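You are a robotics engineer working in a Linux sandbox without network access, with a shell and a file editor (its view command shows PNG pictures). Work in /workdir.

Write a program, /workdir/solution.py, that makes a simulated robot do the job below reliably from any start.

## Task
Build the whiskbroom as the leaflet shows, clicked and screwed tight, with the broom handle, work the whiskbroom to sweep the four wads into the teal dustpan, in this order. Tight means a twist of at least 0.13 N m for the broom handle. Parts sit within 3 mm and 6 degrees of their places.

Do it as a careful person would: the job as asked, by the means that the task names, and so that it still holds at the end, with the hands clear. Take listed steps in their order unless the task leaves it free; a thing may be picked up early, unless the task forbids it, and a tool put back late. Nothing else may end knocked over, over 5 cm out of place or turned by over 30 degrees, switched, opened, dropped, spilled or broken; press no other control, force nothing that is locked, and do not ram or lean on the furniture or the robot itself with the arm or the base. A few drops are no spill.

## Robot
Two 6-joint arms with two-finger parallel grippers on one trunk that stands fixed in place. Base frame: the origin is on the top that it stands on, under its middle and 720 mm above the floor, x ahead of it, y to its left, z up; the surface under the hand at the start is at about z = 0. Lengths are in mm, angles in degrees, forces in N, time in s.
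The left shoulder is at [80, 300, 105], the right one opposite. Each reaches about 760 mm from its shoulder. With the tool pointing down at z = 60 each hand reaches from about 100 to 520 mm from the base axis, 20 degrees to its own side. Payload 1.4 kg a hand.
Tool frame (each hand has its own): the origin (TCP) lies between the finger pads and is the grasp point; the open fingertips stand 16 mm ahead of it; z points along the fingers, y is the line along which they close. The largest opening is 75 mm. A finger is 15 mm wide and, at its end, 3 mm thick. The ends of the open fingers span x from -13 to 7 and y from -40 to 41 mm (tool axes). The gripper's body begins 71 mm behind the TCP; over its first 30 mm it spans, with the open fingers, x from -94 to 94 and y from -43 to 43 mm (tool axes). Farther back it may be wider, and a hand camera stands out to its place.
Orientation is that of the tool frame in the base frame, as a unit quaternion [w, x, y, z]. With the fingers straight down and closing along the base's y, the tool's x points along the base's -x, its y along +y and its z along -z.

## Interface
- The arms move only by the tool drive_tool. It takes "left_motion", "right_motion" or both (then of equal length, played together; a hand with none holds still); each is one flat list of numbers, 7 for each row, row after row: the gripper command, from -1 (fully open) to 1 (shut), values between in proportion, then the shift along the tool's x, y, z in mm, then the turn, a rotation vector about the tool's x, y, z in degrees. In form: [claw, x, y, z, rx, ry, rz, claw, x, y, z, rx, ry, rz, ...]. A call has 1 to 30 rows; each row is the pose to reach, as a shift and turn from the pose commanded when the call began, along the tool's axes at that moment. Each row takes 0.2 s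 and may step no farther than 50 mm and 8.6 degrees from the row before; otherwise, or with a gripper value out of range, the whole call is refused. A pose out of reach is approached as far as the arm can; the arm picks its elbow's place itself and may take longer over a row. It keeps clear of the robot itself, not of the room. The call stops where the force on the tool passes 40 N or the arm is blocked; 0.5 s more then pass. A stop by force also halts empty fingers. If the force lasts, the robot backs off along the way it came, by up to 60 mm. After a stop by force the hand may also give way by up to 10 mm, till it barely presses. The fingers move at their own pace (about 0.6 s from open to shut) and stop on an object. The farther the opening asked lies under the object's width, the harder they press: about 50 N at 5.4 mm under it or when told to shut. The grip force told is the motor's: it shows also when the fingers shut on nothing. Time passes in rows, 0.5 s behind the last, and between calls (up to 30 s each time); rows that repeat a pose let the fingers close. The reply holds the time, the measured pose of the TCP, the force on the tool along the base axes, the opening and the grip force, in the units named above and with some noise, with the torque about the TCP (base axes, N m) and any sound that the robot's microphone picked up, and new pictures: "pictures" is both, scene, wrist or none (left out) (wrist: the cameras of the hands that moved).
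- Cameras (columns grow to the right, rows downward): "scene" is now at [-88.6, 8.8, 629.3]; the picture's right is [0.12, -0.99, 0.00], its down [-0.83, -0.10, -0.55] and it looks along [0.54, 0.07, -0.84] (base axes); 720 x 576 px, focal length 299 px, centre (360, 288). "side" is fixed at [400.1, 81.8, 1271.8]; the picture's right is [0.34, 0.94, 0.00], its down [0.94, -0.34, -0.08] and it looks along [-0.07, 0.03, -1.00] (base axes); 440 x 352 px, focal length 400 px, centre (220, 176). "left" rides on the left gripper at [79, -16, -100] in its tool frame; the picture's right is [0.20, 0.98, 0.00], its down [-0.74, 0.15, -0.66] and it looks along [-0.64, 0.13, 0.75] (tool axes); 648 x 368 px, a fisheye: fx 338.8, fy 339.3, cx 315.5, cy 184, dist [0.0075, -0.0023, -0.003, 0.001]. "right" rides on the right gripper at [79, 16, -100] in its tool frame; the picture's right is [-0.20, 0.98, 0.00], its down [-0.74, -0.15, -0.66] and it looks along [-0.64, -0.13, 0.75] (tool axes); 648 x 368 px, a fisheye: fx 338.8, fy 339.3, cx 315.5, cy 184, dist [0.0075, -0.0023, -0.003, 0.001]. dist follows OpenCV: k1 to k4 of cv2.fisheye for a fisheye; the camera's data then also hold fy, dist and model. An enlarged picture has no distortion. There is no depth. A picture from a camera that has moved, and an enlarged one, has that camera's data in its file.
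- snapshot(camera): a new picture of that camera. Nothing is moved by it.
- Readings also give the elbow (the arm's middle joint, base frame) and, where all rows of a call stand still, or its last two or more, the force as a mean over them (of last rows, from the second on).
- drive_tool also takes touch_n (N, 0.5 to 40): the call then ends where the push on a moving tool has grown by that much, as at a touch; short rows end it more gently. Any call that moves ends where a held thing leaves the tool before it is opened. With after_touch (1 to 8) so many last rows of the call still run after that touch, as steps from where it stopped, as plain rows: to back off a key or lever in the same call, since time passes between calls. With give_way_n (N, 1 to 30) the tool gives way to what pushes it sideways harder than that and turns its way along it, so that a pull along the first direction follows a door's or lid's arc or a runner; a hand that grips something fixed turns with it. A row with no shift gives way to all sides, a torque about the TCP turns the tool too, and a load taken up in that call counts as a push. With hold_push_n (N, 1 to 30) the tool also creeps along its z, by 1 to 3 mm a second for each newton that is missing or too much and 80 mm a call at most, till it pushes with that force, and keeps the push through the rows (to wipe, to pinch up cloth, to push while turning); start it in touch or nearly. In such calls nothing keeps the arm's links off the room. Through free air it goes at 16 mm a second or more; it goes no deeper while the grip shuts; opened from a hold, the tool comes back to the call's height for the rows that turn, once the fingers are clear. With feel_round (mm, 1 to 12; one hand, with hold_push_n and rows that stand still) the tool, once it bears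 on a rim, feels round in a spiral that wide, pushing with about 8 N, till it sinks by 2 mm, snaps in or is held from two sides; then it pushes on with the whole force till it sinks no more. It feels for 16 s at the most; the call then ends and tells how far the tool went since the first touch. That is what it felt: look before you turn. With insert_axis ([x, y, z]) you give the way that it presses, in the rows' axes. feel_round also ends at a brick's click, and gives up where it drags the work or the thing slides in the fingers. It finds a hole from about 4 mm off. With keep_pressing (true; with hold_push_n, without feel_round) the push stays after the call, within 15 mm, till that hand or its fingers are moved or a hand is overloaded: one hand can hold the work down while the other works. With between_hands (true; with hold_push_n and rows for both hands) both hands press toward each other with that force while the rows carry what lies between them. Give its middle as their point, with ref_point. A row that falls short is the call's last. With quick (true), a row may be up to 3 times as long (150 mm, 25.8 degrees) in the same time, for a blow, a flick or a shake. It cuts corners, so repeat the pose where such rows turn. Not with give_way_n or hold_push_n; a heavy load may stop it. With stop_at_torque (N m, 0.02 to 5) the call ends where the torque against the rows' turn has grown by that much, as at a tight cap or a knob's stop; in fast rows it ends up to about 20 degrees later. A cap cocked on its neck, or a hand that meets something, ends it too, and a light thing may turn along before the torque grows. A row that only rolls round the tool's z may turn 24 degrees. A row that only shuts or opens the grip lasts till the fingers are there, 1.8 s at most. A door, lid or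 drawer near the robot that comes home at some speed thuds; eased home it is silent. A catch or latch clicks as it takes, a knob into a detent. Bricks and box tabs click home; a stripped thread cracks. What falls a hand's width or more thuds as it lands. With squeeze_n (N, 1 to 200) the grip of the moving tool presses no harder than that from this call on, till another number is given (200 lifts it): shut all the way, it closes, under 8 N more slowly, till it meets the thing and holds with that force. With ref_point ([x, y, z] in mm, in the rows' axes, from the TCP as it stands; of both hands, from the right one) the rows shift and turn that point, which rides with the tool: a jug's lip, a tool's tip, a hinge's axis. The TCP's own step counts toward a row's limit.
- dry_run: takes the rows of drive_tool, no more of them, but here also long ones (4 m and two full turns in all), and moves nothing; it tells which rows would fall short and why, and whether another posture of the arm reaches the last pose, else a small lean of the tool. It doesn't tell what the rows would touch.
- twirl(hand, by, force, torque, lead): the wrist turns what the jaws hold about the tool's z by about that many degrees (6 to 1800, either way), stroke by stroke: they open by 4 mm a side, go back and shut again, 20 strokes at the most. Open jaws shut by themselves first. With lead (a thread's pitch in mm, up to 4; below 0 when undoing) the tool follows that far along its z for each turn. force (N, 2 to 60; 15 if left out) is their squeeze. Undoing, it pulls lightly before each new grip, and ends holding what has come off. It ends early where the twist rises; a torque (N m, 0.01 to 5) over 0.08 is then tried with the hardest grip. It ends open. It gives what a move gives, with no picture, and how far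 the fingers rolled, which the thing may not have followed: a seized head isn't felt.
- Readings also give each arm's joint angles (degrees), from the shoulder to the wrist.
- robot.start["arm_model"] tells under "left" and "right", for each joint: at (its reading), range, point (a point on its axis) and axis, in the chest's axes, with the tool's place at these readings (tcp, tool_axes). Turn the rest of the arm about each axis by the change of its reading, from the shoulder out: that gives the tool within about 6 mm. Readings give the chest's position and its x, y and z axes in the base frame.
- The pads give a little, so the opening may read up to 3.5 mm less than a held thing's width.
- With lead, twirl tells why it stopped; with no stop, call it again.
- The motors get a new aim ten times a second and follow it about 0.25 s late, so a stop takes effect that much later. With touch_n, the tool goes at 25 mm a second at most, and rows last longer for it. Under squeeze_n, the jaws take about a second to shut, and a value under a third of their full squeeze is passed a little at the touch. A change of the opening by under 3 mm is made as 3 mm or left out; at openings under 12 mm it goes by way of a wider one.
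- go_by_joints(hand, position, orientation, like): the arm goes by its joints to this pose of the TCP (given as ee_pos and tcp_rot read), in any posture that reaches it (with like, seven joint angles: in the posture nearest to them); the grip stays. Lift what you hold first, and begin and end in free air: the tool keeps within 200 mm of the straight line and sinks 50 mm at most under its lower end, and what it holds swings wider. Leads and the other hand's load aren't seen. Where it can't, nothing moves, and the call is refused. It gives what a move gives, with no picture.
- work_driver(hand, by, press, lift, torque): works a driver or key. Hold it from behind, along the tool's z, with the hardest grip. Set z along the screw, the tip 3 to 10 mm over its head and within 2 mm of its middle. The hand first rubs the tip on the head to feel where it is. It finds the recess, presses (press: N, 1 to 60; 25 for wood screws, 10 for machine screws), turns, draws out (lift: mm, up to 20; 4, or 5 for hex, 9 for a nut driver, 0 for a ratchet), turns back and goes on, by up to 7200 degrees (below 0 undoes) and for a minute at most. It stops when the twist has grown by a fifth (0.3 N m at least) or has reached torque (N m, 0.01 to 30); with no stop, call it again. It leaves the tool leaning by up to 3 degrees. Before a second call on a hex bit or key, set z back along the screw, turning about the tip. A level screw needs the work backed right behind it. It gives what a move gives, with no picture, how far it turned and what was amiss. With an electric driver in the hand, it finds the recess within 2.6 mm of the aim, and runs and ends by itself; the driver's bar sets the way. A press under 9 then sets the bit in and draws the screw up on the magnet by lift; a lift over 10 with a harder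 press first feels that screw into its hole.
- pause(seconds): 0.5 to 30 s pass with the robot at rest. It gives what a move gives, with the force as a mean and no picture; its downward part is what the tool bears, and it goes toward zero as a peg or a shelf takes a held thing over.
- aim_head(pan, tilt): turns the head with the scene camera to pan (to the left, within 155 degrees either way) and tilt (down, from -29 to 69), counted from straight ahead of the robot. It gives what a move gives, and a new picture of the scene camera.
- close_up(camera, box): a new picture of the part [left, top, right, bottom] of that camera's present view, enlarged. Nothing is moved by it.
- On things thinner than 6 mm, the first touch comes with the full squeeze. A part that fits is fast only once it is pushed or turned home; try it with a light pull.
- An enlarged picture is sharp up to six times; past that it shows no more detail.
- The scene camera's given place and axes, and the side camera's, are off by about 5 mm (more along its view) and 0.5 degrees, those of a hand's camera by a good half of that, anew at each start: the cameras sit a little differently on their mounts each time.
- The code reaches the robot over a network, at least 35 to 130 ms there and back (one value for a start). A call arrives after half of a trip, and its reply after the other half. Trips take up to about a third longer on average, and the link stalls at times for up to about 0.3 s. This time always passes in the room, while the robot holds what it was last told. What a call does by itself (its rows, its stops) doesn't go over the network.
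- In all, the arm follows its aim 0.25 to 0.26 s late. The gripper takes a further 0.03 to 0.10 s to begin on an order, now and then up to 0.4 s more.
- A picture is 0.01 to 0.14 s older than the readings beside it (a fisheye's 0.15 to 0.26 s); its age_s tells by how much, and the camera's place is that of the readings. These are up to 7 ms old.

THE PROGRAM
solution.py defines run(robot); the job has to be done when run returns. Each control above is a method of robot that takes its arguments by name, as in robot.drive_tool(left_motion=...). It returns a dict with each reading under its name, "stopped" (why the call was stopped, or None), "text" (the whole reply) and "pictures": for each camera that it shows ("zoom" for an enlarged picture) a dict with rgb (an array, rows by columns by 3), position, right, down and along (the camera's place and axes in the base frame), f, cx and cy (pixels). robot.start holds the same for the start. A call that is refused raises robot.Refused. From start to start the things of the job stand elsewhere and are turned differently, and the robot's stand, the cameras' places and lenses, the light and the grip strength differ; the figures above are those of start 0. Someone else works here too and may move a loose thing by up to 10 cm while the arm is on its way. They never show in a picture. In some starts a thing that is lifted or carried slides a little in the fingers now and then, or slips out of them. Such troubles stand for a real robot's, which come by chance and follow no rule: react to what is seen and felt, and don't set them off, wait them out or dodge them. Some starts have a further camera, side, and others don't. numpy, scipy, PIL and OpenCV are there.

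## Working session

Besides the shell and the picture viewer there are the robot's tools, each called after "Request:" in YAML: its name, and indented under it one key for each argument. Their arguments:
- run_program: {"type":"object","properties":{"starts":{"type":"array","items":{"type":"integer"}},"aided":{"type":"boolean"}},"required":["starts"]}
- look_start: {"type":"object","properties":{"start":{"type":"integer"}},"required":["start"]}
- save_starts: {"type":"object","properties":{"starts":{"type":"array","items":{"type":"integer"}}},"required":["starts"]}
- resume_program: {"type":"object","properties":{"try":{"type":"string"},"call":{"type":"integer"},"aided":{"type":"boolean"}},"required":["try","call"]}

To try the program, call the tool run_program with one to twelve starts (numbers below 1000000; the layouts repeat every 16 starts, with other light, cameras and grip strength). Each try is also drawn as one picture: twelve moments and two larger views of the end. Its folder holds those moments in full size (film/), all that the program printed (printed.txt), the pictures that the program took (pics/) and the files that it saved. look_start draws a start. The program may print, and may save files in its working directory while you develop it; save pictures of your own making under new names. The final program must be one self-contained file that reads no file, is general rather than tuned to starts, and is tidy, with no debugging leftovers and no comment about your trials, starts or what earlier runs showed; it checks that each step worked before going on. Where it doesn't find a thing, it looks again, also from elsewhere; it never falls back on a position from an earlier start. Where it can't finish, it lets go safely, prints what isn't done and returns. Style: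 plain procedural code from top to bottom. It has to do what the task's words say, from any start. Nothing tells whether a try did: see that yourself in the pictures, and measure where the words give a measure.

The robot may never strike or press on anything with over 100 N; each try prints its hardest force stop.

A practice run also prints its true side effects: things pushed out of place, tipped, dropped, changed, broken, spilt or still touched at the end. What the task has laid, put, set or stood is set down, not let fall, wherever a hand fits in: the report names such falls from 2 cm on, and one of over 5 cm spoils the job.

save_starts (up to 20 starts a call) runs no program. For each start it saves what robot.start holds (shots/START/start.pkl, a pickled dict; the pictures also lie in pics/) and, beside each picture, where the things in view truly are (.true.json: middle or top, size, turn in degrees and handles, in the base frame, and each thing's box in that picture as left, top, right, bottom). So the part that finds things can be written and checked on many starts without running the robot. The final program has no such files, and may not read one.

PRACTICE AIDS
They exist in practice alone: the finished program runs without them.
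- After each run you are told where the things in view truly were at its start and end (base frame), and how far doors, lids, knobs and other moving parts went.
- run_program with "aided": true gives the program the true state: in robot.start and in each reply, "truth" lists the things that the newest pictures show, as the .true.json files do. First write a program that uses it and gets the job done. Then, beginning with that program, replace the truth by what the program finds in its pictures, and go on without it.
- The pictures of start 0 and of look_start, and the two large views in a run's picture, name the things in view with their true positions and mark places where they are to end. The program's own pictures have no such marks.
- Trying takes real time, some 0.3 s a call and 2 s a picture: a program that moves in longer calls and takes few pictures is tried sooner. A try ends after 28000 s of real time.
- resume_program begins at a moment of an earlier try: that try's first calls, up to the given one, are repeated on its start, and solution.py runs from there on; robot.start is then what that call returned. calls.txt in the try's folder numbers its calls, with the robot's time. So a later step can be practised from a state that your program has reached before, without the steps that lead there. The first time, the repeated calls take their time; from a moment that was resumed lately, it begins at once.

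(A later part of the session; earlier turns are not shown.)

```bash
cd /workdir && cat src/45_parts.py src/60_start.py
```

```text
# ---------------------------------------------------------------- finding parts

# Bounds on the logarithms of red over green, green over blue and brightness, all against the grey mat.
COLOURS = {"teal": ((-3, -0.35, -2.5), (-0.28, 0.12, 1)),
           "orange": ((0.25, 0.49, -1.3), (0.52, 1.0, 0.8)),
           "brown": ((0.22, 0.42, -1.8), (0.6, 1.1, -0.15)),
           "black": ((-0.25, -0.25, -4), (0.3, 0.32, -0.72)),
           "white": ((-0.08, -0.09, 0.12), (0.15, 0.16, 2))}
GROUND = ("table", "mat", "room", "leaflet")


def tones(view):
    if "tones" not in view:
        smooth = np.log(cv2.GaussianBlur(view["rgb"].astype(np.float32), (0, 0), 1.0) + 4) - arms[view["hand"]]["grey"]
        view["tones"] = (smooth @ np.array([[1, 0, 1 / 3], [-1, 1, 1 / 3], [0, -1, 1 / 3]])).astype(np.float32)
    return view["tones"]


def learn_grey(hand, views):
    """Note how the mat looks to the hand's camera."""
    points = np.mgrid[-200:20:10, -120:120:10, MAT_TOP:MAT_TOP + 1].reshape(3, -1).T
    samples = [np.zeros((0, 3))]
    for view in views:
        pixels = project(view, points)
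        seen = in_picture(view, pixels) & ~hidden(all_solids(UNSEEN) + own_gripper(view), view["camera"][:3, 3], points)
        samples.append(sample(view["rgb"], pixels[seen]))
    arms[hand]["grey"] = np.log(np.median(np.vstack(samples), 0) + 4)


def likeness(view, colour, points):
    """From -1 to 1, how much the picture has this colour where it shows the points; 0 outside it."""
    pixels = project(view, points)
    low, high = COLOURS[colour]
    seen = sample(tones(view), pixels)
    return np.clip((np.minimum(seen - low, high - seen) / (0.05, 0.07, 0.2)).min(-1), -1, 1) * in_picture(view, pixels)


def screens_in(view, but):
    """The solids of all things and of both hands, by name."""
    solids = {name: thing["planes"] for name, thing in world["things"].items() if name not in UNSEEN}
    return {name: planes for name, planes in {**solids, **view["hands"]}.items() if name not in but}


def evidence(view, name, colour, points):
    """How much the picture speaks for a part at the points, given that known things may be in the way."""
    values = likeness(view, colour, points)
    eye = view["camera"][:3, 3]
    beyond = eye + unit(points - eye) * (np.linalg.norm(points - eye, axis=1)[:, None] + 400)
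    for other, planes in screens_in(view, GROUND + (name,)).items():
        alike = {colour, colour.replace("brown", "orange"), colour.replace("orange", "brown")} & set(
            PARTS[other]["colours"] if other in PARTS else ["black"] * (other in SIDE))
        doubtful = np.flatnonzero(values != 0 if alike else values < 0)
        values[doubtful[hidden(planes, eye, beyond[doubtful])]] = 0
    return values


def ground_level(points):
    """The height of the table, the mat or a holder under points."""
    flat = np.asarray(points)[..., :2]
    tops = [(body["corners"].min(0), body["corners"].max(0)) for body in [MAT] + HOLDER_BLOCKS]
    return np.max([high[2] * ((flat > low[:2]) & (flat < high[:2])).all(-1) for low, high in tops], 0)


def middle_of(name, pose):
    return carry(pose, PARTS[name]["centre"])


def likely_places(name, views, centre, radius):
    """A few places on the table or the mat round a centre where the pictures agree on the part's colour."""
    part = PARTS[name]
    grid = np.moveaxis(np.mgrid[-radius:radius:6, -radius:radius:6], 0, -1) + np.asarray(centre[:2], float)
    flat = grid.reshape(-1, 2)
    votes = np.zeros(len(flat))
    for height in {round(carry(rest, part["centre"])[2] / 8) * 8 for rest in part["rests"]}:
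        points = np.c_[flat, ground_level(flat) + height]
        some = np.flatnonzero(sum(likeness(view, part["colours"][0], points) > 0 for view in views) >= min(2, len(views)))
        some = some[gaps(all_solids(UNSEEN + (name, "table", "mat")), points[some]) > 0]
        votes[some] = np.maximum(votes[some], sum(evidence(view, name, part["colours"][0], points[some]) for view in views))
    votes = cv2.GaussianBlur(votes.reshape(grid.shape[:2]), (0, 0), part["radius"] / 20).ravel()
    places = []
    least = max(0.2, votes.max() / 4)
    while len(places) < 4 and votes.max() > least:
        places.append(flat[votes.argmax()])
        votes[np.linalg.norm(flat - places[-1], axis=1) < max(20, part["radius"] / 2)] = 0
    return places


def patches(name, views, centre):
    """Small pictures of the evidence for a part round a place, all to the same scale."""
    part = PARTS[name]
    out = []
    for view in views:
        eye = view["camera"][:3, 3]
        far = length(centre - eye)
        patch = {"camera": frame(eye, centre - eye, view["camera"][:3, 0]), "centre": np.array([40.0, 40.0]),
                 "f": 40 * far / (1.3 * part["radius"] + 10)}
        points = eye + far * rays_through(patch, np.mgrid[0:80, 0:80].T.reshape(-1, 2))
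        maps = {colour: evidence(view, name, colour, points).reshape(80, 80) for colour in set(part["colours"])}
        patch["maps"] = np.array([np.zeros((80, 80))] + [maps[colour] for colour in part["colours"]])
        if max(values.max() for values in maps.values()) > 0:
            out.append(patch)
    return out


def silhouette(name, patch, pose):
    """Which of the part's solids, counted from 1, each pixel of a patch shows."""
    labels = np.zeros((80, 80), np.uint8)
    for i, body in enumerate(PARTS[name]["shape"]):
        corners = np.clip(project(patch, carry(pose, body["corners"])), -999, 999) * 16
        cv2.fillConvexPoly(labels, cv2.convexHull(corners.astype(np.int32)), i + 1, shift=4)
    return labels


def colour_score(name, small, pose):
    return sum(np.take_along_axis(patch["maps"], silhouette(name, patch, pose)[None], 0).sum() for patch in small)


def colour_match(name, views, pose):
    """From 0 to 1, how well the part's outline at a pose matches the blots of its colour."""
    match, either = 0.0, 30.0
    for patch in patches(name, views, middle_of(name, pose)):
        labels = silhouette(name, patch, pose)
        inside = np.take_along_axis(patch["maps"], labels[None], 0)
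        around = patch["maps"].max(0)[(cv2.dilate(labels, np.ones((9, 9))) > 0) & (labels == 0)]
        match, either = match + inside.clip(0).sum(), either + np.abs(inside).sum() + around.sum()
    return match / either


def climb(name, small, pose, axes):
    """Shift and turn a pose along some of the six axes for as long as the colours fit better."""
    part = PARTS[name]
    best = colour_score(name, small, pose)
    for step in (0.24, 0.12, 0.06, 0.03, 0.015):
        better = True
        while better:
            better = False
            for change in np.vstack([np.eye(6)[axes], -np.eye(6)[axes]]) * np.repeat([part["radius"], 80], 3) * step:
                trial = nudged(pose @ shift(part["centre"]), change) @ shift(-part["centre"])
                score = colour_score(name, small, trial)
                if score > best + 0.5:
                    pose, best, better = trial, score, True
    return best, pose


def visible_lines(name, pose, eye):
    """The outline and the sharp edges that a part at a pose turns toward the eye."""
    eye = carry(inverse(pose), eye)
    lines = [PARTS[name]["lines"]]
    for body in PARTS[name]["shape"]:
        facing = ((eye - body["edges"][:, :1]) * body["faces"]).sum(2) > 0
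        sharp = (body["faces"][:, 0] * body["faces"][:, 1]).sum(1) < 0.65
        lines.append(body["edges"][(facing[:, 0] != facing[:, 1]) | (facing[:, 0] & sharp)])
    return carry(pose, np.vstack(lines))


def fit_edges(views, poses, about, doubt, reach):
    """Move parts, given as poses by name, together until their edges lie on those in the pictures.

    doubt is how far they may be off along and round the axes of the pose about, and reach
    how far to search. Gives the motion and the share of the expected edges that were found.
    """
    def motion(change):
        return about @ nudged(np.eye(4), change) @ inverse(about)

    change = np.zeros(6)
    scales = [view["f"] / length(about[:3, 3] - view["camera"][:3, 3]) for view in views]
    for span in (reach, reach / 2, 1.2, 0.7):
        moved = {name: motion(change) @ pose for name, pose in poses.items()}
        own = [planes for name, pose in moved.items() for planes in placed_planes(PARTS[name]["shape"], pose)]
        finds = []
        for view, scale in zip(views, scales):
            lines = np.vstack([visible_lines(name, pose, view["camera"][:3, 3]) for name, pose in moved.items()])
            screens = own + sum(screens_in(view, poses).values(), [])
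            finds.append(find_edges(view, lines, screens, max(2.0, span * scale), together=span > 1.2))
        count = sum(len(find[0]) for find in finds)
        if count < 8:
            return np.eye(4), 0.0
        back, noise = inverse(motion(change)), 0.3 * math.sqrt(1 + count / 20)

        def misfit(x):
            return np.concatenate([((project(view, carry(motion(change + x) @ back, points)) - pixels) * across).sum(1)
                                   / scale / noise for view, scale, (points, pixels, across, _) in zip(views, scales, finds)])

        step, error, _ = robust_fit(misfit, 6, span / 2.5 / noise, lambda x: (change + x) / doubt)
        change = change + step
    return motion(change), (np.abs(error) * noise < 0.5).sum() / sum(find[3] for find in finds)


def refit(name, views, pose, reach=3.0):
    """Fit a resting part to its edges; one that stands nearly upright is taken to stand straight."""
    centre = PARTS[name]["centre"]
    motion, share = fit_edges(views, {name: pose}, shift(carry(pose, centre)), np.array([9, 9, 4, 6, 6, 12.0]), reach)
    pose = motion @ pose
    if angle_between(pose[:3, 2], UP) < 80 / PARTS[name]["radius"]:
        pose = frame(carry(pose, centre), UP, pose[:3, 0]) @ shift(-centre)
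        motion, share = fit_edges(views, {name: pose}, shift(carry(pose, centre)), np.array([3, 3, 2, 0.1, 0.1, 8]), 1.2)
        pose = motion @ pose
    return pose, share


def best_pose(name, views, place, level=None):
    """The pose of a part that rests near a place, however it is turned, and how well that fits from 0 to 1."""
    part = PARTS[name]
    foot = np.r_[place[:2], ground_level(place) if level is None else level]
    small = patches(name, views, carry(shift(foot) @ part["rests"][-1], part["centre"]))
    trials = []
    for rest in part["rests"]:
        seeds = [shift(foot) @ turn_z(yaw) @ rest for yaw in range(0, 360, 20)]
        seeds.sort(key=lambda seed: -colour_score(name, small, seed))
        trials += [climb(name, small, seed, [0, 1, 5]) for seed in seeds[:max(2, 8 // len(part["rests"]))]]
    results = []
    for _, pose in sorted(trials, key=lambda trial: -trial[0])[:5]:
        for start in (pose, climb(name, small, pose, list(range(6)))[1]):
            fitted, share = refit(name, views, start)
            results.append((share + colour_score(name, small, fitted) / max(max(trial[0] for trial in trials), 1), share, fitted))
    _, share, pose = max(results, key=lambda result: result[0])
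    return pose, (share + colour_match(name, views, pose)) / 2


def find_parts(names, views, centre, radius):
    """Note where the pictures show these parts; of parts with one colour, the best fits are taken first."""
    for name in names:
        world["things"].pop(name, None)
    for colour in COLOURS:
        results = []
        for name in [name for name in names if PARTS[name]["colours"][0] == colour]:
            tried = []
            for place in likely_places(name, views, centre, radius):
                if all(length(place - other) > PARTS[name]["radius"] for other in tried):
                    pose, fit = best_pose(name, views, place)
                    results.append((fit, name, pose))
                    tried += [middle_of(name, pose)[:2]] * int(fit > 0.6)
        taken = {}
        for fit, name, pose in sorted(results, key=lambda result: -result[0]):
            if fit > 0.45 and name not in taken and all(length(middle_of(name, pose) - other) > 15 for other in taken.values()):
                taken[name] = middle_of(name, pose)
                put_part(name, pose)


def find_leaflet(views):
    """Find the leaflet, which leans back behind the jig, by its white margin against the table."""
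    along = np.arange(-200, 201, 25)
    paper = [(0.72 * z, y, z) for z in (3, 15) for y in along] + [(0.72 * z, y, z) for z in (20, 35, 50) for y in (-205, 205)]
    beside = [(x, y, 0) for x in (-3, -18) for y in along] + [(0.72 * z, y, z) for z in (20, 35, 50) for y in (-216, 216)]
    signs = np.repeat([1, -1], [len(paper), len(beside)])
    chance = np.random.default_rng(0)
    mean, spread = np.array([100, -200, 0.0]), np.array([35, 50, 4.0])
    for count in (3000, 500, 300, 300):
        trials = mean + spread * chance.normal(size=(count, 3))
        points = np.array([carry(shift(x, y, 0) @ turn_z(yaw), paper + beside) for x, y, yaw in trials])
        scores = sum(likeness(view, "white", points).clip(0) @ signs for view in views)
        best = trials[np.argsort(-scores)[:12]]
        mean, spread = best.mean(0), 1.5 * best.std(0) + (0.5, 2, 0.2)
    if scores.max() > 40:
        put_thing("leaflet", LEAFLET, shift(*mean[:2], 0) @ turn_z(mean[2]))
        del world["things"]["leaflet's space"]


# ---------------------------------------------------------------- getting ready

PARTS_MIDDLE = np.array([-50, -270, 12.0])


def begin(robot):
    """Set up what is known of the arms and the room before anything is seen."""
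    world.clear()
    world.update({"robot": robot, "reading": robot.start, "things": {}, "margin": 12.0, "built": ["bar"], "heard": "",
                  "last seen": {name: PARTS_MIDDLE for name in PARTS}, "in holder": {"handle", *TUFTS}, "searches": 0})
    for hand in SIDE:
        lens = robot.start["pictures"][hand]
        camera = shift(lens["position"])
        camera[:3, :3] = np.array([lens["right"], lens["down"], lens["along"]]).T
        left, _, right = np.linalg.svd(camera[:3, :3])
        camera[:3, :3] = left @ right
        calibration = CALIBRATION_GUESS.copy()
        calibration[:2] = -415, -30
        arms[hand] = {"calibration": calibration, "aim": read_joints(hand), "lag": np.zeros(6), "pull": np.zeros(6), "claw": -1.0,
                      "fixes": [], "watching": False,
                      "doubt": np.diag(CALIBRATION_DOUBT ** 2), "first": read_joints(hand),
                      "mount": inverse(read_pose(hand)) @ camera, "load": np.zeros((0, 4)),
                      "lens": (lens["f"], (lens["cx"], lens["cy"]), lens["rgb"].shape[:2])}
    put_thing("table", [block((-900, 900), (-900, 1200), (-50, 0))])
    put_thing("mat", [MAT])
    put_thing("posts", POSTS + [SPARE_PEG])
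    put_thing("parts' space", [block((-260, 130), (-410, -110), (0, 130))])
    put_thing("dustpan's space", [block((-220, 330), (320, 720), (0, 80))])
    put_part("bar", np.eye(4))
    put_thing("holders", HOLDER_BLOCKS)
    for name, (x, y) in zip(TUFTS, HOLDERS):
        put_part(name, shift(x, y, MAT_TOP))
    world["grips"] = all_grips()


# Joint angles from which each hand's camera sees the mat and the jig, well above everything.
SURVEY = {"left": [(40, -3, 87, 79, 92, 24), (51, 29, 53, 81, 99, 64), (12, -5, 109, 45, 42, 56),
                   (22, 16, 80, 81, 72, -34), (65, 3, 96, 75, 120, -103), (76, -47, 135, 46, 123, -98)],
          "right": [(53, 9, 79, 78, 93, 32), (44, 31, 48, 80, 95, 80), (-11, -13, 109, 72, 36, 2),
                    (28, 20, 74, 77, 36, -18), (73, 10, 93, 84, 125, -80), (55, -22, 110, 68, 102, -106)]}


def put_room(hand):
    """Note the fixed surroundings and the space behind the jig, which are known from the robot's foot."""
    base = base_pose(arms[hand]["calibration"])
    first = arms[hand]["first"]
    base[:3, 3] += tool_at(hand, first)[:3, 3] - carry(base, links(hand, first)[-1][:3, 3])
    put_thing("room", [block((700, 800), (-900, 1200), (0, 900)), block((-300, 800), (-600, -500), (0, 900)),
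                       box(30, 30, 0, 700), box(55, 55, 0, 40), block((495, 700), (100, 340), (0, 115))], base)
    put_thing("leaflet's space", [solid([(x, y, z) for x, z in ((450, 0), (620, 275), (700, 0), (700, 275))
                                         for y in (-480, 110)])], base)


def find_kit(hand):
    """Look at the kit from several sides until the arm knows where it stands."""
    views, missed = [], []
    for joints in SURVEY[hand]:
        travel(hand, np.array(joints, float))
        rest(hand)
        views.append(take_picture(hand))
        if not fix_on_kit(views[-1]):
            missed.append(views[-1])
    for view in missed:
        fix_on_kit(view)
    learn_grey(hand, [view for view in views if view["share"] > 0.5])
    return views


def rise():
    """Lift both hands out from among the things."""
    for hand in SIDE:
        play(hand, timed(hand, [arms[hand]["aim"], arms[hand]["aim"] - (0, 22, 0, 0, 0, 0)], 0.7))


def park(hand):
    if np.abs(arms[hand]["aim"] - PARKED[hand]).max() > 1:
        travel(hand, PARKED[hand])


def get_ready():
    """Calibrate both arms on the kit and find the leaflet and the loose parts."""
    world["margin"] = 25
    put_room("left")
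    rise()
    for hand in SIDE:
        views = find_kit(hand)
        put_room(hand)
        if hand == "left":
            park(hand)
    wide = [look_at("right", PARTS_MIDDLE, 250, 330, toward, slack=15)
            for toward in ((0.3, 0.1, -1), (0.1, -0.6, -1), (0.7, 0.5, -1))]
    for view in wide:
        fix_on_kit(view)
    find_leaflet(views + wide)
    put_part("handle", shift(HANDLE_PEG))
    loose = ["shoulder", "sleeve", "collar", "cap"]
    find_parts(loose, wide, PARTS_MIDDLE, 260)
    del world["things"]["parts' space"]
    world["margin"] = 12
    for name in loose:
        if name not in world["things"]:
            search(name)
```

```bash
cd /workdir && cat src/50_move.py src/55_grip.py
```

```text
# ---------------------------------------------------------------- keeping clear


def put_thing(name, shape, pose=np.eye(4)):
    """Note where a thing stands, so that the arms keep clear of it."""
    world["things"][name] = {"shape": shape, "pose": pose, "planes": placed_planes(shape, pose)}


def put_part(name, pose):
    put_thing(name, PARTS[name]["shape"], pose)
    world["last seen"][name] = middle_of(name, pose)


def pose_of(name):
    return world["things"][name]["pose"]


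def all_solids(but=()):
    return [planes for name, thing in world["things"].items() if name not in but for planes in thing["planes"]]


def skin(shape, spacing):
    """Points along all edges of a shape and across its faces."""
    points = []
    for body in shape:
        corners = body["corners"]
        for a, b, c in corners[ConvexHull(corners).simplices]:
            n = int(max(length(b - a), length(c - a), length(c - b)) / spacing * 1.5) + 1
            points += [a + ((b - a) * i + (c - a) * j) / n for i in range(n + 1) for j in range(n + 1 - i)]
    points = np.array(points)
    return np.vstack([body["corners"] for body in shape]
                     + [points[np.unique(np.floor(points / spacing), axis=0, return_index=True)[1]]])


def balls(points, radius):
    return np.c_[points, np.full(len(points), radius)]


FINGER_SKIN = skin(finger_shape(0, 1), 9)
HAND_BALLS = np.vstack([balls([(x, y, -77) for x in (-79, -55, -30, -8) for y in (-32, -11, 11, 32)], 14),
                        balls([(-72, 0, -95)], 22), balls([(-44, 0, z) for z in (-105, -125, -145, -170)], 32)])
LINK_BALLS = ((0, balls([(0, 0, z) for z in (-80, -40, 0)], 55)),
              (1, balls([(0, 0, z) for z in range(0, 265, 44)], 48)),
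              (2, np.vstack([balls([(-60, 0, z) for z in range(35, 246, 35)], 45), balls([(-35, 0, -5)], 70)])),
              (3, balls([(0, 0, 37)], 42)))


def robot_balls(hand, joints, width):
    """Balls that fill the arm, the gripper and what it holds; those of the arm's foot come first."""
    arm = arms[hand]
    poses = links(hand, joints + arm["calibration"][OFFSET])
    base = base_pose(arm["calibration"])
    finger = FINGER_SKIN + (0, width / 2, 0)
    camera = carry(camera_mount(hand, arm["calibration"]), (0, 0, -10))
    on_tool = np.vstack([balls([camera], 21), balls(np.linspace(camera, (-44, 0, -113), 7)[1:5], 11), HAND_BALLS,
                         balls(finger, 0), balls(finger * (1, -1, 1), 0), arm["load"]])
    return np.vstack([np.c_[carry(base @ poses[link], group[:, :3]), group[:, 3]]
                      for link, group in LINK_BALLS + ((6, on_tool),)])


def clearance_test(hand, but=(), width=None):
    """A function that tells how far the arm stays from everything at given joint angles."""
    solids = all_solids(but)
    width = opening(hand) if width is None else width
    other = robot_balls(OTHER[hand], read_joints(OTHER[hand]), opening(OTHER[hand]))
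    other = np.vstack([other[other[:, 3] > 0], other[other[:, 3] == 0][::12] + (0, 0, 0, 8)])
    foot, arm_count = 10, sum(len(group) for _, group in LINK_BALLS)

    def gap_between(a, b):
        return (cdist(a[:, :3], b[:, :3]) - a[:, 3:] - b[:, 3]).min()

    def clearance(joints):
        own = robot_balls(hand, joints, width)
        free = own[foot:]
        return min((gaps(solids, free[:, :3]) - free[:, 3]).min(), gap_between(own, other) - 10,
                   gap_between(own[arm_count:], own[:foot]) - 5,
                   gap_between(own[arm_count:arm_count + 1], own[foot:arm_count]) + 15)

    return clearance


# ---------------------------------------------------------------- moving

SHAKE = np.array([1, -0.8, -0.9, -1.8, 2, 2])


def play(hand, aims, **options):
    """Send joint aims as rows; gives the reason if the robot stopped early."""
    arm = arms[hand]
    for first in range(0, len(aims), 30):
        back = inverse(links(hand, arm["aim"])[-1])
        rows = []
        for aim in aims[first:first + 30]:
            step = back @ links(hand, aim)[-1]
            rows += [arm["claw"], *step[:3, 3], *turn_vector(step)]
            note_aim(hand, aim)
        reply = call("drive_tool", **{hand + "_motion": [float(x) for x in rows]}, pictures="none", **options)
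        if reply["stopped"]:
            arm["aim"] = read_joints(hand)
            return reply["stopped"]
    return None


def check(hand, stopped):
    if stopped:
        raise Trouble(f"the {hand} arm was stopped: {stopped}")


def stride(hand, a, b):
    """How many rows at full speed lie between two sets of joint angles."""
    change = change_between(links(hand, a)[-1], links(hand, b)[-1])
    return max(length(change[:3]) / 44, length(change[3:]) / 7.6, np.abs(a - b).max() / 9)


def timed(hand, corners, speed):
    """Joint aims, one for each row, that ease along a path at a share of the full speed."""
    fine = [corners[0]]
    for a, b in zip(corners, corners[1:]):
        fine += list(np.linspace(a, b, int(np.abs(a - b).max() / 3) + 2)[1:])
    way = np.cumsum([0] + [stride(hand, a, b) + 1e-9 for a, b in zip(fine, fine[1:])]) / speed
    for count in range(1, 1000):
        steps = np.minimum(1, 0.4 * np.minimum(np.arange(count) + 1, count - np.arange(count) - 0.3))
        if steps.sum() >= way[-1]:
            break
    marks = np.cumsum(steps) / steps.sum() * way[-1]
    return list(np.array([np.interp(marks, way, column) for column in np.array(fine).T]).T)


def find_path(hand, goal, margin, but=()):
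    """Corners of a path to the goal's joint angles that keeps a margin except near its ends, or None."""
    clearance = clearance_test(hand, but)
    ends = (read_joints(hand), goal)
    end_gaps = [clearance(end) - 1.5 for end in ends]

    def is_clear(a, b):
        way, part = max(length((b - a) * JOINT_LEVER), 1), 0.0
        while True:
            joints = a + (b - a) * min(part, 1)
            gap = clearance(joints)
            if gap < min(margin, *(end_gap + 0.04 * length((joints - end) * JOINT_LEVER)
                                   for end, end_gap in zip(ends, end_gaps))):
                return False
            if part >= 1:
                return True
            part += max(0.8 * gap, 8) / way

    if end_gaps[1] < -2:
        return None
    if is_clear(*ends):
        return list(ends)
    chance = np.random.default_rng(0)
    trees = [[[end]] for end in ends]
    for attempt in range(700):
        tree, other = trees[attempt % 2], trees[1 - attempt % 2]
        path = tree[chance.integers(len(tree))]
        step = chance.normal(size=6) * chance.uniform(1, 12) * (1, 1, 1, 1, 1.5, 2.5)
        via = path[-1] + step + chance.uniform(-12, 0) * np.array([0, 1, 0, chance.uniform(-1, 0.5), 0, 0])
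        via = np.clip(via, JOINT_RANGE[:, 0] + 2.5, JOINT_RANGE[:, 1] - 2.5)
        if joint_room(via) < 2 or not is_clear(path[-1], via):
            continue
        tree.append(path + [via])
        nearest = min(other, key=lambda path: length((path[-1] - via) * JOINT_LEVER))
        for meeting in (nearest, other[chance.integers(len(other))]):
            if is_clear(via, meeting[-1]):
                corners = (tree[-1] + meeting[::-1])[::1 - 2 * (attempt % 2)]
                short = [0]
                while short[-1] < len(corners) - 1:
                    short.append(next(i for i in range(len(corners) - 1, short[-1], -1)
                                      if i == short[-1] + 1 or is_clear(corners[short[-1]], corners[i])))
                return [corners[i] for i in short]
    return None


def travel(hand, goal, but=(), speed=1.0):
    """Take the arm through free air to the goal's joint angles."""
    corners = find_path(hand, goal, world["margin"], but) or find_path(hand, goal, world["margin"] / 3, but)
    if corners is None:
        raise Trouble(f"the {hand} arm found no clear way")
    arms[hand]["watching"] = False
    check(hand, play(hand, timed(hand, [arms[hand]["aim"]] + corners[1:], speed) + [goal]))


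def joints_along(hand, poses):
    joints = [joints_for(hand, pose, spare=0.8) for pose in poses]
    if any(step is None for step in joints):
        raise Trouble(f"the {hand} arm does not reach that far")
    return joints


def poses_between(a, b, step):
    change = change_between(a, b)
    count = int(max(length(change[:3]) / step, length(change[3:]) / min(6, step))) + 1
    return [nudged(a, change * (i + 1) / count) for i in range(count)]


def follow(hand, poses, leads=0):
    """Lead the tool through poses, one for each row, pulling each joint ahead by its friction."""
    joints = np.array([read_joints(hand)] + joints_along(hand, poses))
    aims = joints[1:] + FRICTION_LAG * np.clip(np.diff(joints, axis=0) / 0.06, -1, 1) + leads
    check(hand, play(hand, list(aims)))


def glide(hand, goal, step=8.0):
    """Move the tool in a straight line, by about step mm a row."""
    follow(hand, poses_between(tool_now(hand), goal, step))


def come_in(hand, start, goal, lead, shake=0):
    """Go back to a pose and come from there to the goal, with a lead on each joint.

    Friction leaves the same error each time, and more surely so if all joints are
    shaken loose first. Gives the lead that would have made up for the error.
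    """
    far, near = (joints + lead for joints in joints_along(hand, [start, goal]))
    loose = far + SHAKE
    check(hand, play(hand, [far] + [loose, loose, far, far] * shake + [(far + near) / 2, near, near]))
    return near - arms[hand]["calibration"][PLAY] * arm_state(hand)[2] - read_joints(hand)


def settle(hand, start, goal, point, within, shake=0, tries=4, lead=None):
    """Come in to a pose again and again until a point that rides with the tool is where it should be.

    Height counts less than the place seen from above. Gives the joints' lead.
    """
    far, near = joints_along(hand, [start, goal])
    if lead is None:
        lead = FRICTION_LAG * np.clip((near - far) / 0.3, -1, 1)
    for attempt in range(tries):
        better = come_in(hand, start, goal, lead, shake)
        now = tool_now(hand)
        miss = length((carry(now, point) - carry(goal, point)) * (1, 1, 0.5))
        if max(miss, length(change_between(now, goal)[3:]) / 1.3) < within * (1 + attempt / 8) or attempt == tries - 1:
            return lead
        lead = lead + (better - lead) * (1 if attempt == 0 else 0.6)


def set_jaws(hand, width, squeeze=200):
    """Open or shut the fingers with the arm at rest."""
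    arms[hand]["claw"] = float(np.clip(1 - width / 37.5, -1, 1))
    play(hand, [arms[hand]["aim"]], squeeze_n=squeeze)


def hold(hand, name, pose):
    """Note that a part, which is now at this pose, rides in the hand."""
    world["things"].pop(name, None)
    in_tool = inverse(tool_now(hand)) @ pose
    arms[hand]["held"] = name, in_tool
    arms[hand]["load"] = balls(carry(in_tool, skin(PARTS[name]["shape"], 9)), 0)


def held_pose(hand):
    return tool_now(hand) @ arms[hand]["held"][1]


def note_release(hand, pose):
    """Note that the held part is no longer in the hand but at a pose."""
    put_part(arms[hand].pop("held")[0], pose)
    arms[hand]["load"] = np.zeros((0, 4))


def let_go(hand, width, pose):
    note_release(hand, pose)
    set_jaws(hand, width)


# ---------------------------------------------------------------- looking


def look_at(hand, target, radius, distance, toward=None, slack=25.0, but=(), apart=()):
    """Bring the hand's camera to a clear view of a ball round the target and take its picture.

    toward is the wanted direction of the view; apart lists directions to keep away from.
    """
    arm = arms[hand]
    target = np.asarray(target, float)
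    mount = camera_mount(hand, arm["calibration"])
    clearance = clearance_test(hand)
    screens = all_solids(UNSEEN + tuple(but)) + placed_planes(gripper_shape(opening(OTHER[hand])), tool_now(OTHER[hand]))
    here = read_joints(hand)
    chance = np.random.default_rng(len(arm["fixes"]))
    probes = target + np.vstack([circle(0.7 * radius, 0, 12), circle(0.35 * radius, 0, 6), (0, 0, 0)])
    sideways = max(0.05, 0.7 - radius / distance)
    options = []
    for attempt in range(2500):
        if len(options) >= 30 or (attempt > 1000 and options):
            break
        wanted = -UP if toward is None else unit(toward)
        direction = unit(wanted + chance.normal(size=3) * np.radians(slack) * 0.6 * (1 + attempt / 1500))
        far = distance * chance.uniform(0.9, 1.2 + attempt / 2500)
        in_camera = unit([chance.uniform(-sideways, sideways), chance.uniform(-0.5, -0.2), 1])
        camera = frame(target - far * direction, direction, chance.normal(size=3)) @ inverse(frame((0, 0, 0), in_camera, (1, 0, 0)))
        joints = joints_for(hand, camera @ inverse(mount), spare=3)
        if joints is None or any(angle_between(direction, other) < 30 for other in apart):
            continue
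        if clearance(joints) < world["margin"] + 3:
            continue
        fingers = placed_planes(gripper_shape(opening(hand)), camera @ inverse(mount))
        covered = hidden(screens + fingers, camera[:3, 3], probes).mean()
        options.append((angle_between(direction, wanted) / slack + 3 * far / distance + 8 * covered
                        + np.abs(joints - here).max() / 90, attempt, joints))
    for _, _, joints in sorted(options)[:4]:
        if find_path(hand, joints, world["margin"]) is not None:
            travel(hand, joints)
            rest(hand)
            return take_picture(hand, target, radius)
    raise Trouble(f"the {hand} camera found no place to look from")


def rest(hand):
    """Wait until the arm has stopped swinging."""
    for _ in range(3):
        before = read_pose(hand)
        call("pause", seconds=0.5)
        if length(change_between(before, read_pose(hand)) * (1, 1, 1, 3, 3, 3)) < 0.8:
            break


# ---------------------------------------------------------------- choosing a grip


def hand_balls(width):
    finger = FINGER_SKIN + (0, width / 2, 0)
    return np.vstack([HAND_BALLS, balls(finger, 0), balls(finger * (1, -1, 1), 0)])


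def grips(name, twins, *kinds):
    """The ways to hold a part, and the turns that leave it looking the same.

    Each kind is the height on the part's axis that is gripped, how far along the pads
    that is, the width there, the headings from which it may be taken, and a cost.
    """
    solids = placed_planes(PARTS[name]["shape"], np.eye(4))
    options = []
    for height, depth, width, headings, cost in kinds:
        around = hand_balls(width + 3)
        for toward in headings:
            for lean in range(-132, 133, 3):
                tool = leaning((0, 0, height), toward, lean) @ shift(0, 0, -depth)
                if (gaps(solids, carry(tool, around[:, :3])) - 1.2 * around[:, 3]).min() > 0:
                    options.append((tool, width, cost + abs(lean) / 40))
    tools, widths, costs = (np.array(column) for column in zip(*options))
    return {"tools": tools, "widths": widths, "costs": costs, "twins": np.array(twins)}


def all_grips():
    half, round_ = [np.eye(4), turn_z(180)], [turn_z(yaw) for yaw in range(0, 360, 10)]

    def flipped(height):
        return round_ + [shift(0, 0, height) @ turn_x(180) @ twin for twin in round_]

    tuft = grips(TUFTS[0], half, (92, 9, 24.4, [0], 0), (92, 9, 18, [90], 0))
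    return {"shoulder": grips("shoulder", half, (34, 6, 30, [90], 0), (68, 7, 10, range(0, 180, 15), 3)),
            "collar": grips("collar", flipped(12), (10.6, 9, 29, [0], 0), (6, 9, 29, [0], 0)),
            "handle": grips("handle", round_, (48, 6, 21, [0], 0)),
            "sleeve": grips("sleeve", flipped(47), (24, 6, 25.5, [0], 0), (38, 6, 25.5, [0], 0.5)),
            "cap": grips("cap", half, (10.6, 9, 25, range(0, 180, 10), 0), (6, 10, 25, range(0, 180, 10), 0)),
            **{name: tuft for name in TUFTS}}


FLOORS = ("table", "mat", "holders")
SPARE_WIDTH = 15


def backed(tool, way=35):
    """The pose from which the tool comes to a grip."""
    return shift(way * unit(UP - tool[:3, 2])) @ tool


def station(pose, *moves):
    """A place for a part, with the motions that the hand must be able to make with it there."""
    return {"pose": pose, "moves": moves or (shift(0, 0, 40),)}


def hopeful_costs(hand, name, place):
    """What each grip on each twin of the part costs at a station, as far as reach and the ground tell."""
    ways = world["grips"][name]
    tools = place["pose"] @ ways["twins"][:, None] @ ways["tools"]
    joints = rough_joints(hand, tools)
    room = joint_room(joints)
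    ok = room > 2.5
    for move in place["moves"]:
        room[ok] = np.minimum(room[ok], joint_room(rough_joints(hand, move @ tools[ok])))
        ok = room > 2.5
    half = np.broadcast_to(ways["widths"], ok.shape)[ok][:, None, None] / 2 + SPARE_WIDTH / 2
    corners = np.array([(x, side * y, z, 0, side) for side in (-1, 1) for x, y, z in ((6.5, 3, 15.5), (-6.5, 3, 15.5), (-94, 25, -51))]
                       + [(*carry(camera_mount(hand, arms[hand]["calibration"]), (0, 0, -10)), 21, 0)])
    points = corners[:, :3] + half * np.outer(corners[:, 4], (0, 1, 0))
    points = points @ tools[ok][:, :3, :3].transpose(0, 2, 1) + tools[ok][:, None, :3, 3]
    floors = [planes for floor in FLOORS for planes in world["things"][floor]["planes"]]
    heights = gaps(floors, points.reshape(-1, 3)).reshape(-1, len(corners)) - corners[:, 3]
    costs = np.full(ok.shape, np.inf)
    costs[ok] = np.where(heights.min(1) > 1, 20 / room[ok] + 12 / (heights[:, 2:].min(1, initial=99, where=corners[2:, 2] < 0).clip(0) + 2)
                         + 10 * np.abs(tools[ok][:, 2, 1]) + np.abs(joints[ok][:, 4] - 90) / 30, np.inf)
    return costs


def crowding(hand, name, place, tool, width):
    """What it costs that other things are near when the tool grips the part at a station."""
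    clearance = clearance_test(hand, (name,) + FLOORS[:2], width + SPARE_WIDTH)
    gap = 10.0
    for pose in [tool, backed(tool), backed(tool, 15)] + [move @ tool for move in place["moves"]]:
        joints = joints_for(hand, pose)
        gap = min(gap, -1 if joints is None else clearance(joints))
        if gap < 1:
            return np.inf
    return 10 / gap - 1


def spare_stations(name):
    """Free places where a part can be put down to be taken in another way."""
    part = PARTS[name]
    spots = [(-125, -40, MAT_TOP), (-125, 50, MAT_TOP)]
    points = skin(part["shape"], 12)
    others = all_solids((name,) + FLOORS)
    places = []
    for rest in part["rests"]:
        upright = rest[2, 2] > 0.99
        if upright and name in TUFTS:
            continue
        round_ = upright and len(world["grips"][name]["twins"]) > 2
        for spot in spots + [(x, y, HOLDER_TOP) for x, y in HOLDERS[:1] if upright and name == "cap"]:
            for yaw in range(0, 1 if round_ else 180 if upright else 360, 10 if upright else 30):
                pose = shift(spot) @ turn_z(yaw) @ rest
                if gaps(others, carry(pose, points)).min() > 15:
                    places.append(station(pose))
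    return places


def plan_move(hand, name, here, goal):
    """Choose how to take a part and where to bring it: to the goal, or to where it can be taken better.

    Gives the tool's pose for the grip, the width gripped, the part's new pose and whether that is the goal.
    """
    ways = world["grips"][name]
    places = [here, goal]
    costs = np.array([hopeful_costs(hand, name, place) for place in places]) + ways["costs"] / 2
    best, checked = costs.min(1), set()
    for _ in range(3000):
        to_go, take_up = [best[1]], []
        for _ in range(3 * (len(places) > 2)):
            take_up.append(best[2:] + to_go[-1])
            to_go.append((best[2:] + take_up[-1].min(1)[:, None]).min(0) + 8)
        totals = best[0] + np.array(to_go)
        if totals.min() > 22 and len(places) == 2:
            places += spare_stations(name)
            costs = np.concatenate([costs, [hopeful_costs(hand, name, place) + ways["costs"] / 2 for place in places[2:]]])
            best = costs.min(1)
            continue
        if totals.min() == np.inf:
            break
        regrips, grip = np.unravel_index(totals.argmin(), totals.shape)
        chain = [(0, grip)]
        for later in take_up[:regrips][::-1]:
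            via = (best[2:, grip] + later.min(1)).argmin()
            chain += [(via + 2, grip), (via + 2, later[via].argmin())]
            grip = chain[-1][1]
        chain = [(i, costs[i, :, grip].argmin(), grip) for i, grip in chain + [(1, grip)]]
        tools = [places[i]["pose"] @ ways["twins"][twin] @ ways["tools"][grip] for i, twin, grip in chain]
        if checked.issuperset(chain):
            return tools[0], ways["widths"][chain[0][2]], tools[1] @ inverse(tools[0]) @ here["pose"], regrips == 0
        for (i, twin, grip), tool in zip(chain, tools):
            if (i, twin, grip) not in checked:
                checked.add((i, twin, grip))
                costs[i, twin, grip] += crowding(hand, name, places[i], tool, ways["widths"][grip])
                best[i, grip] = costs[i, :, grip].min()
    raise Trouble(f"the {hand} hand found no way to take the {name}")
```

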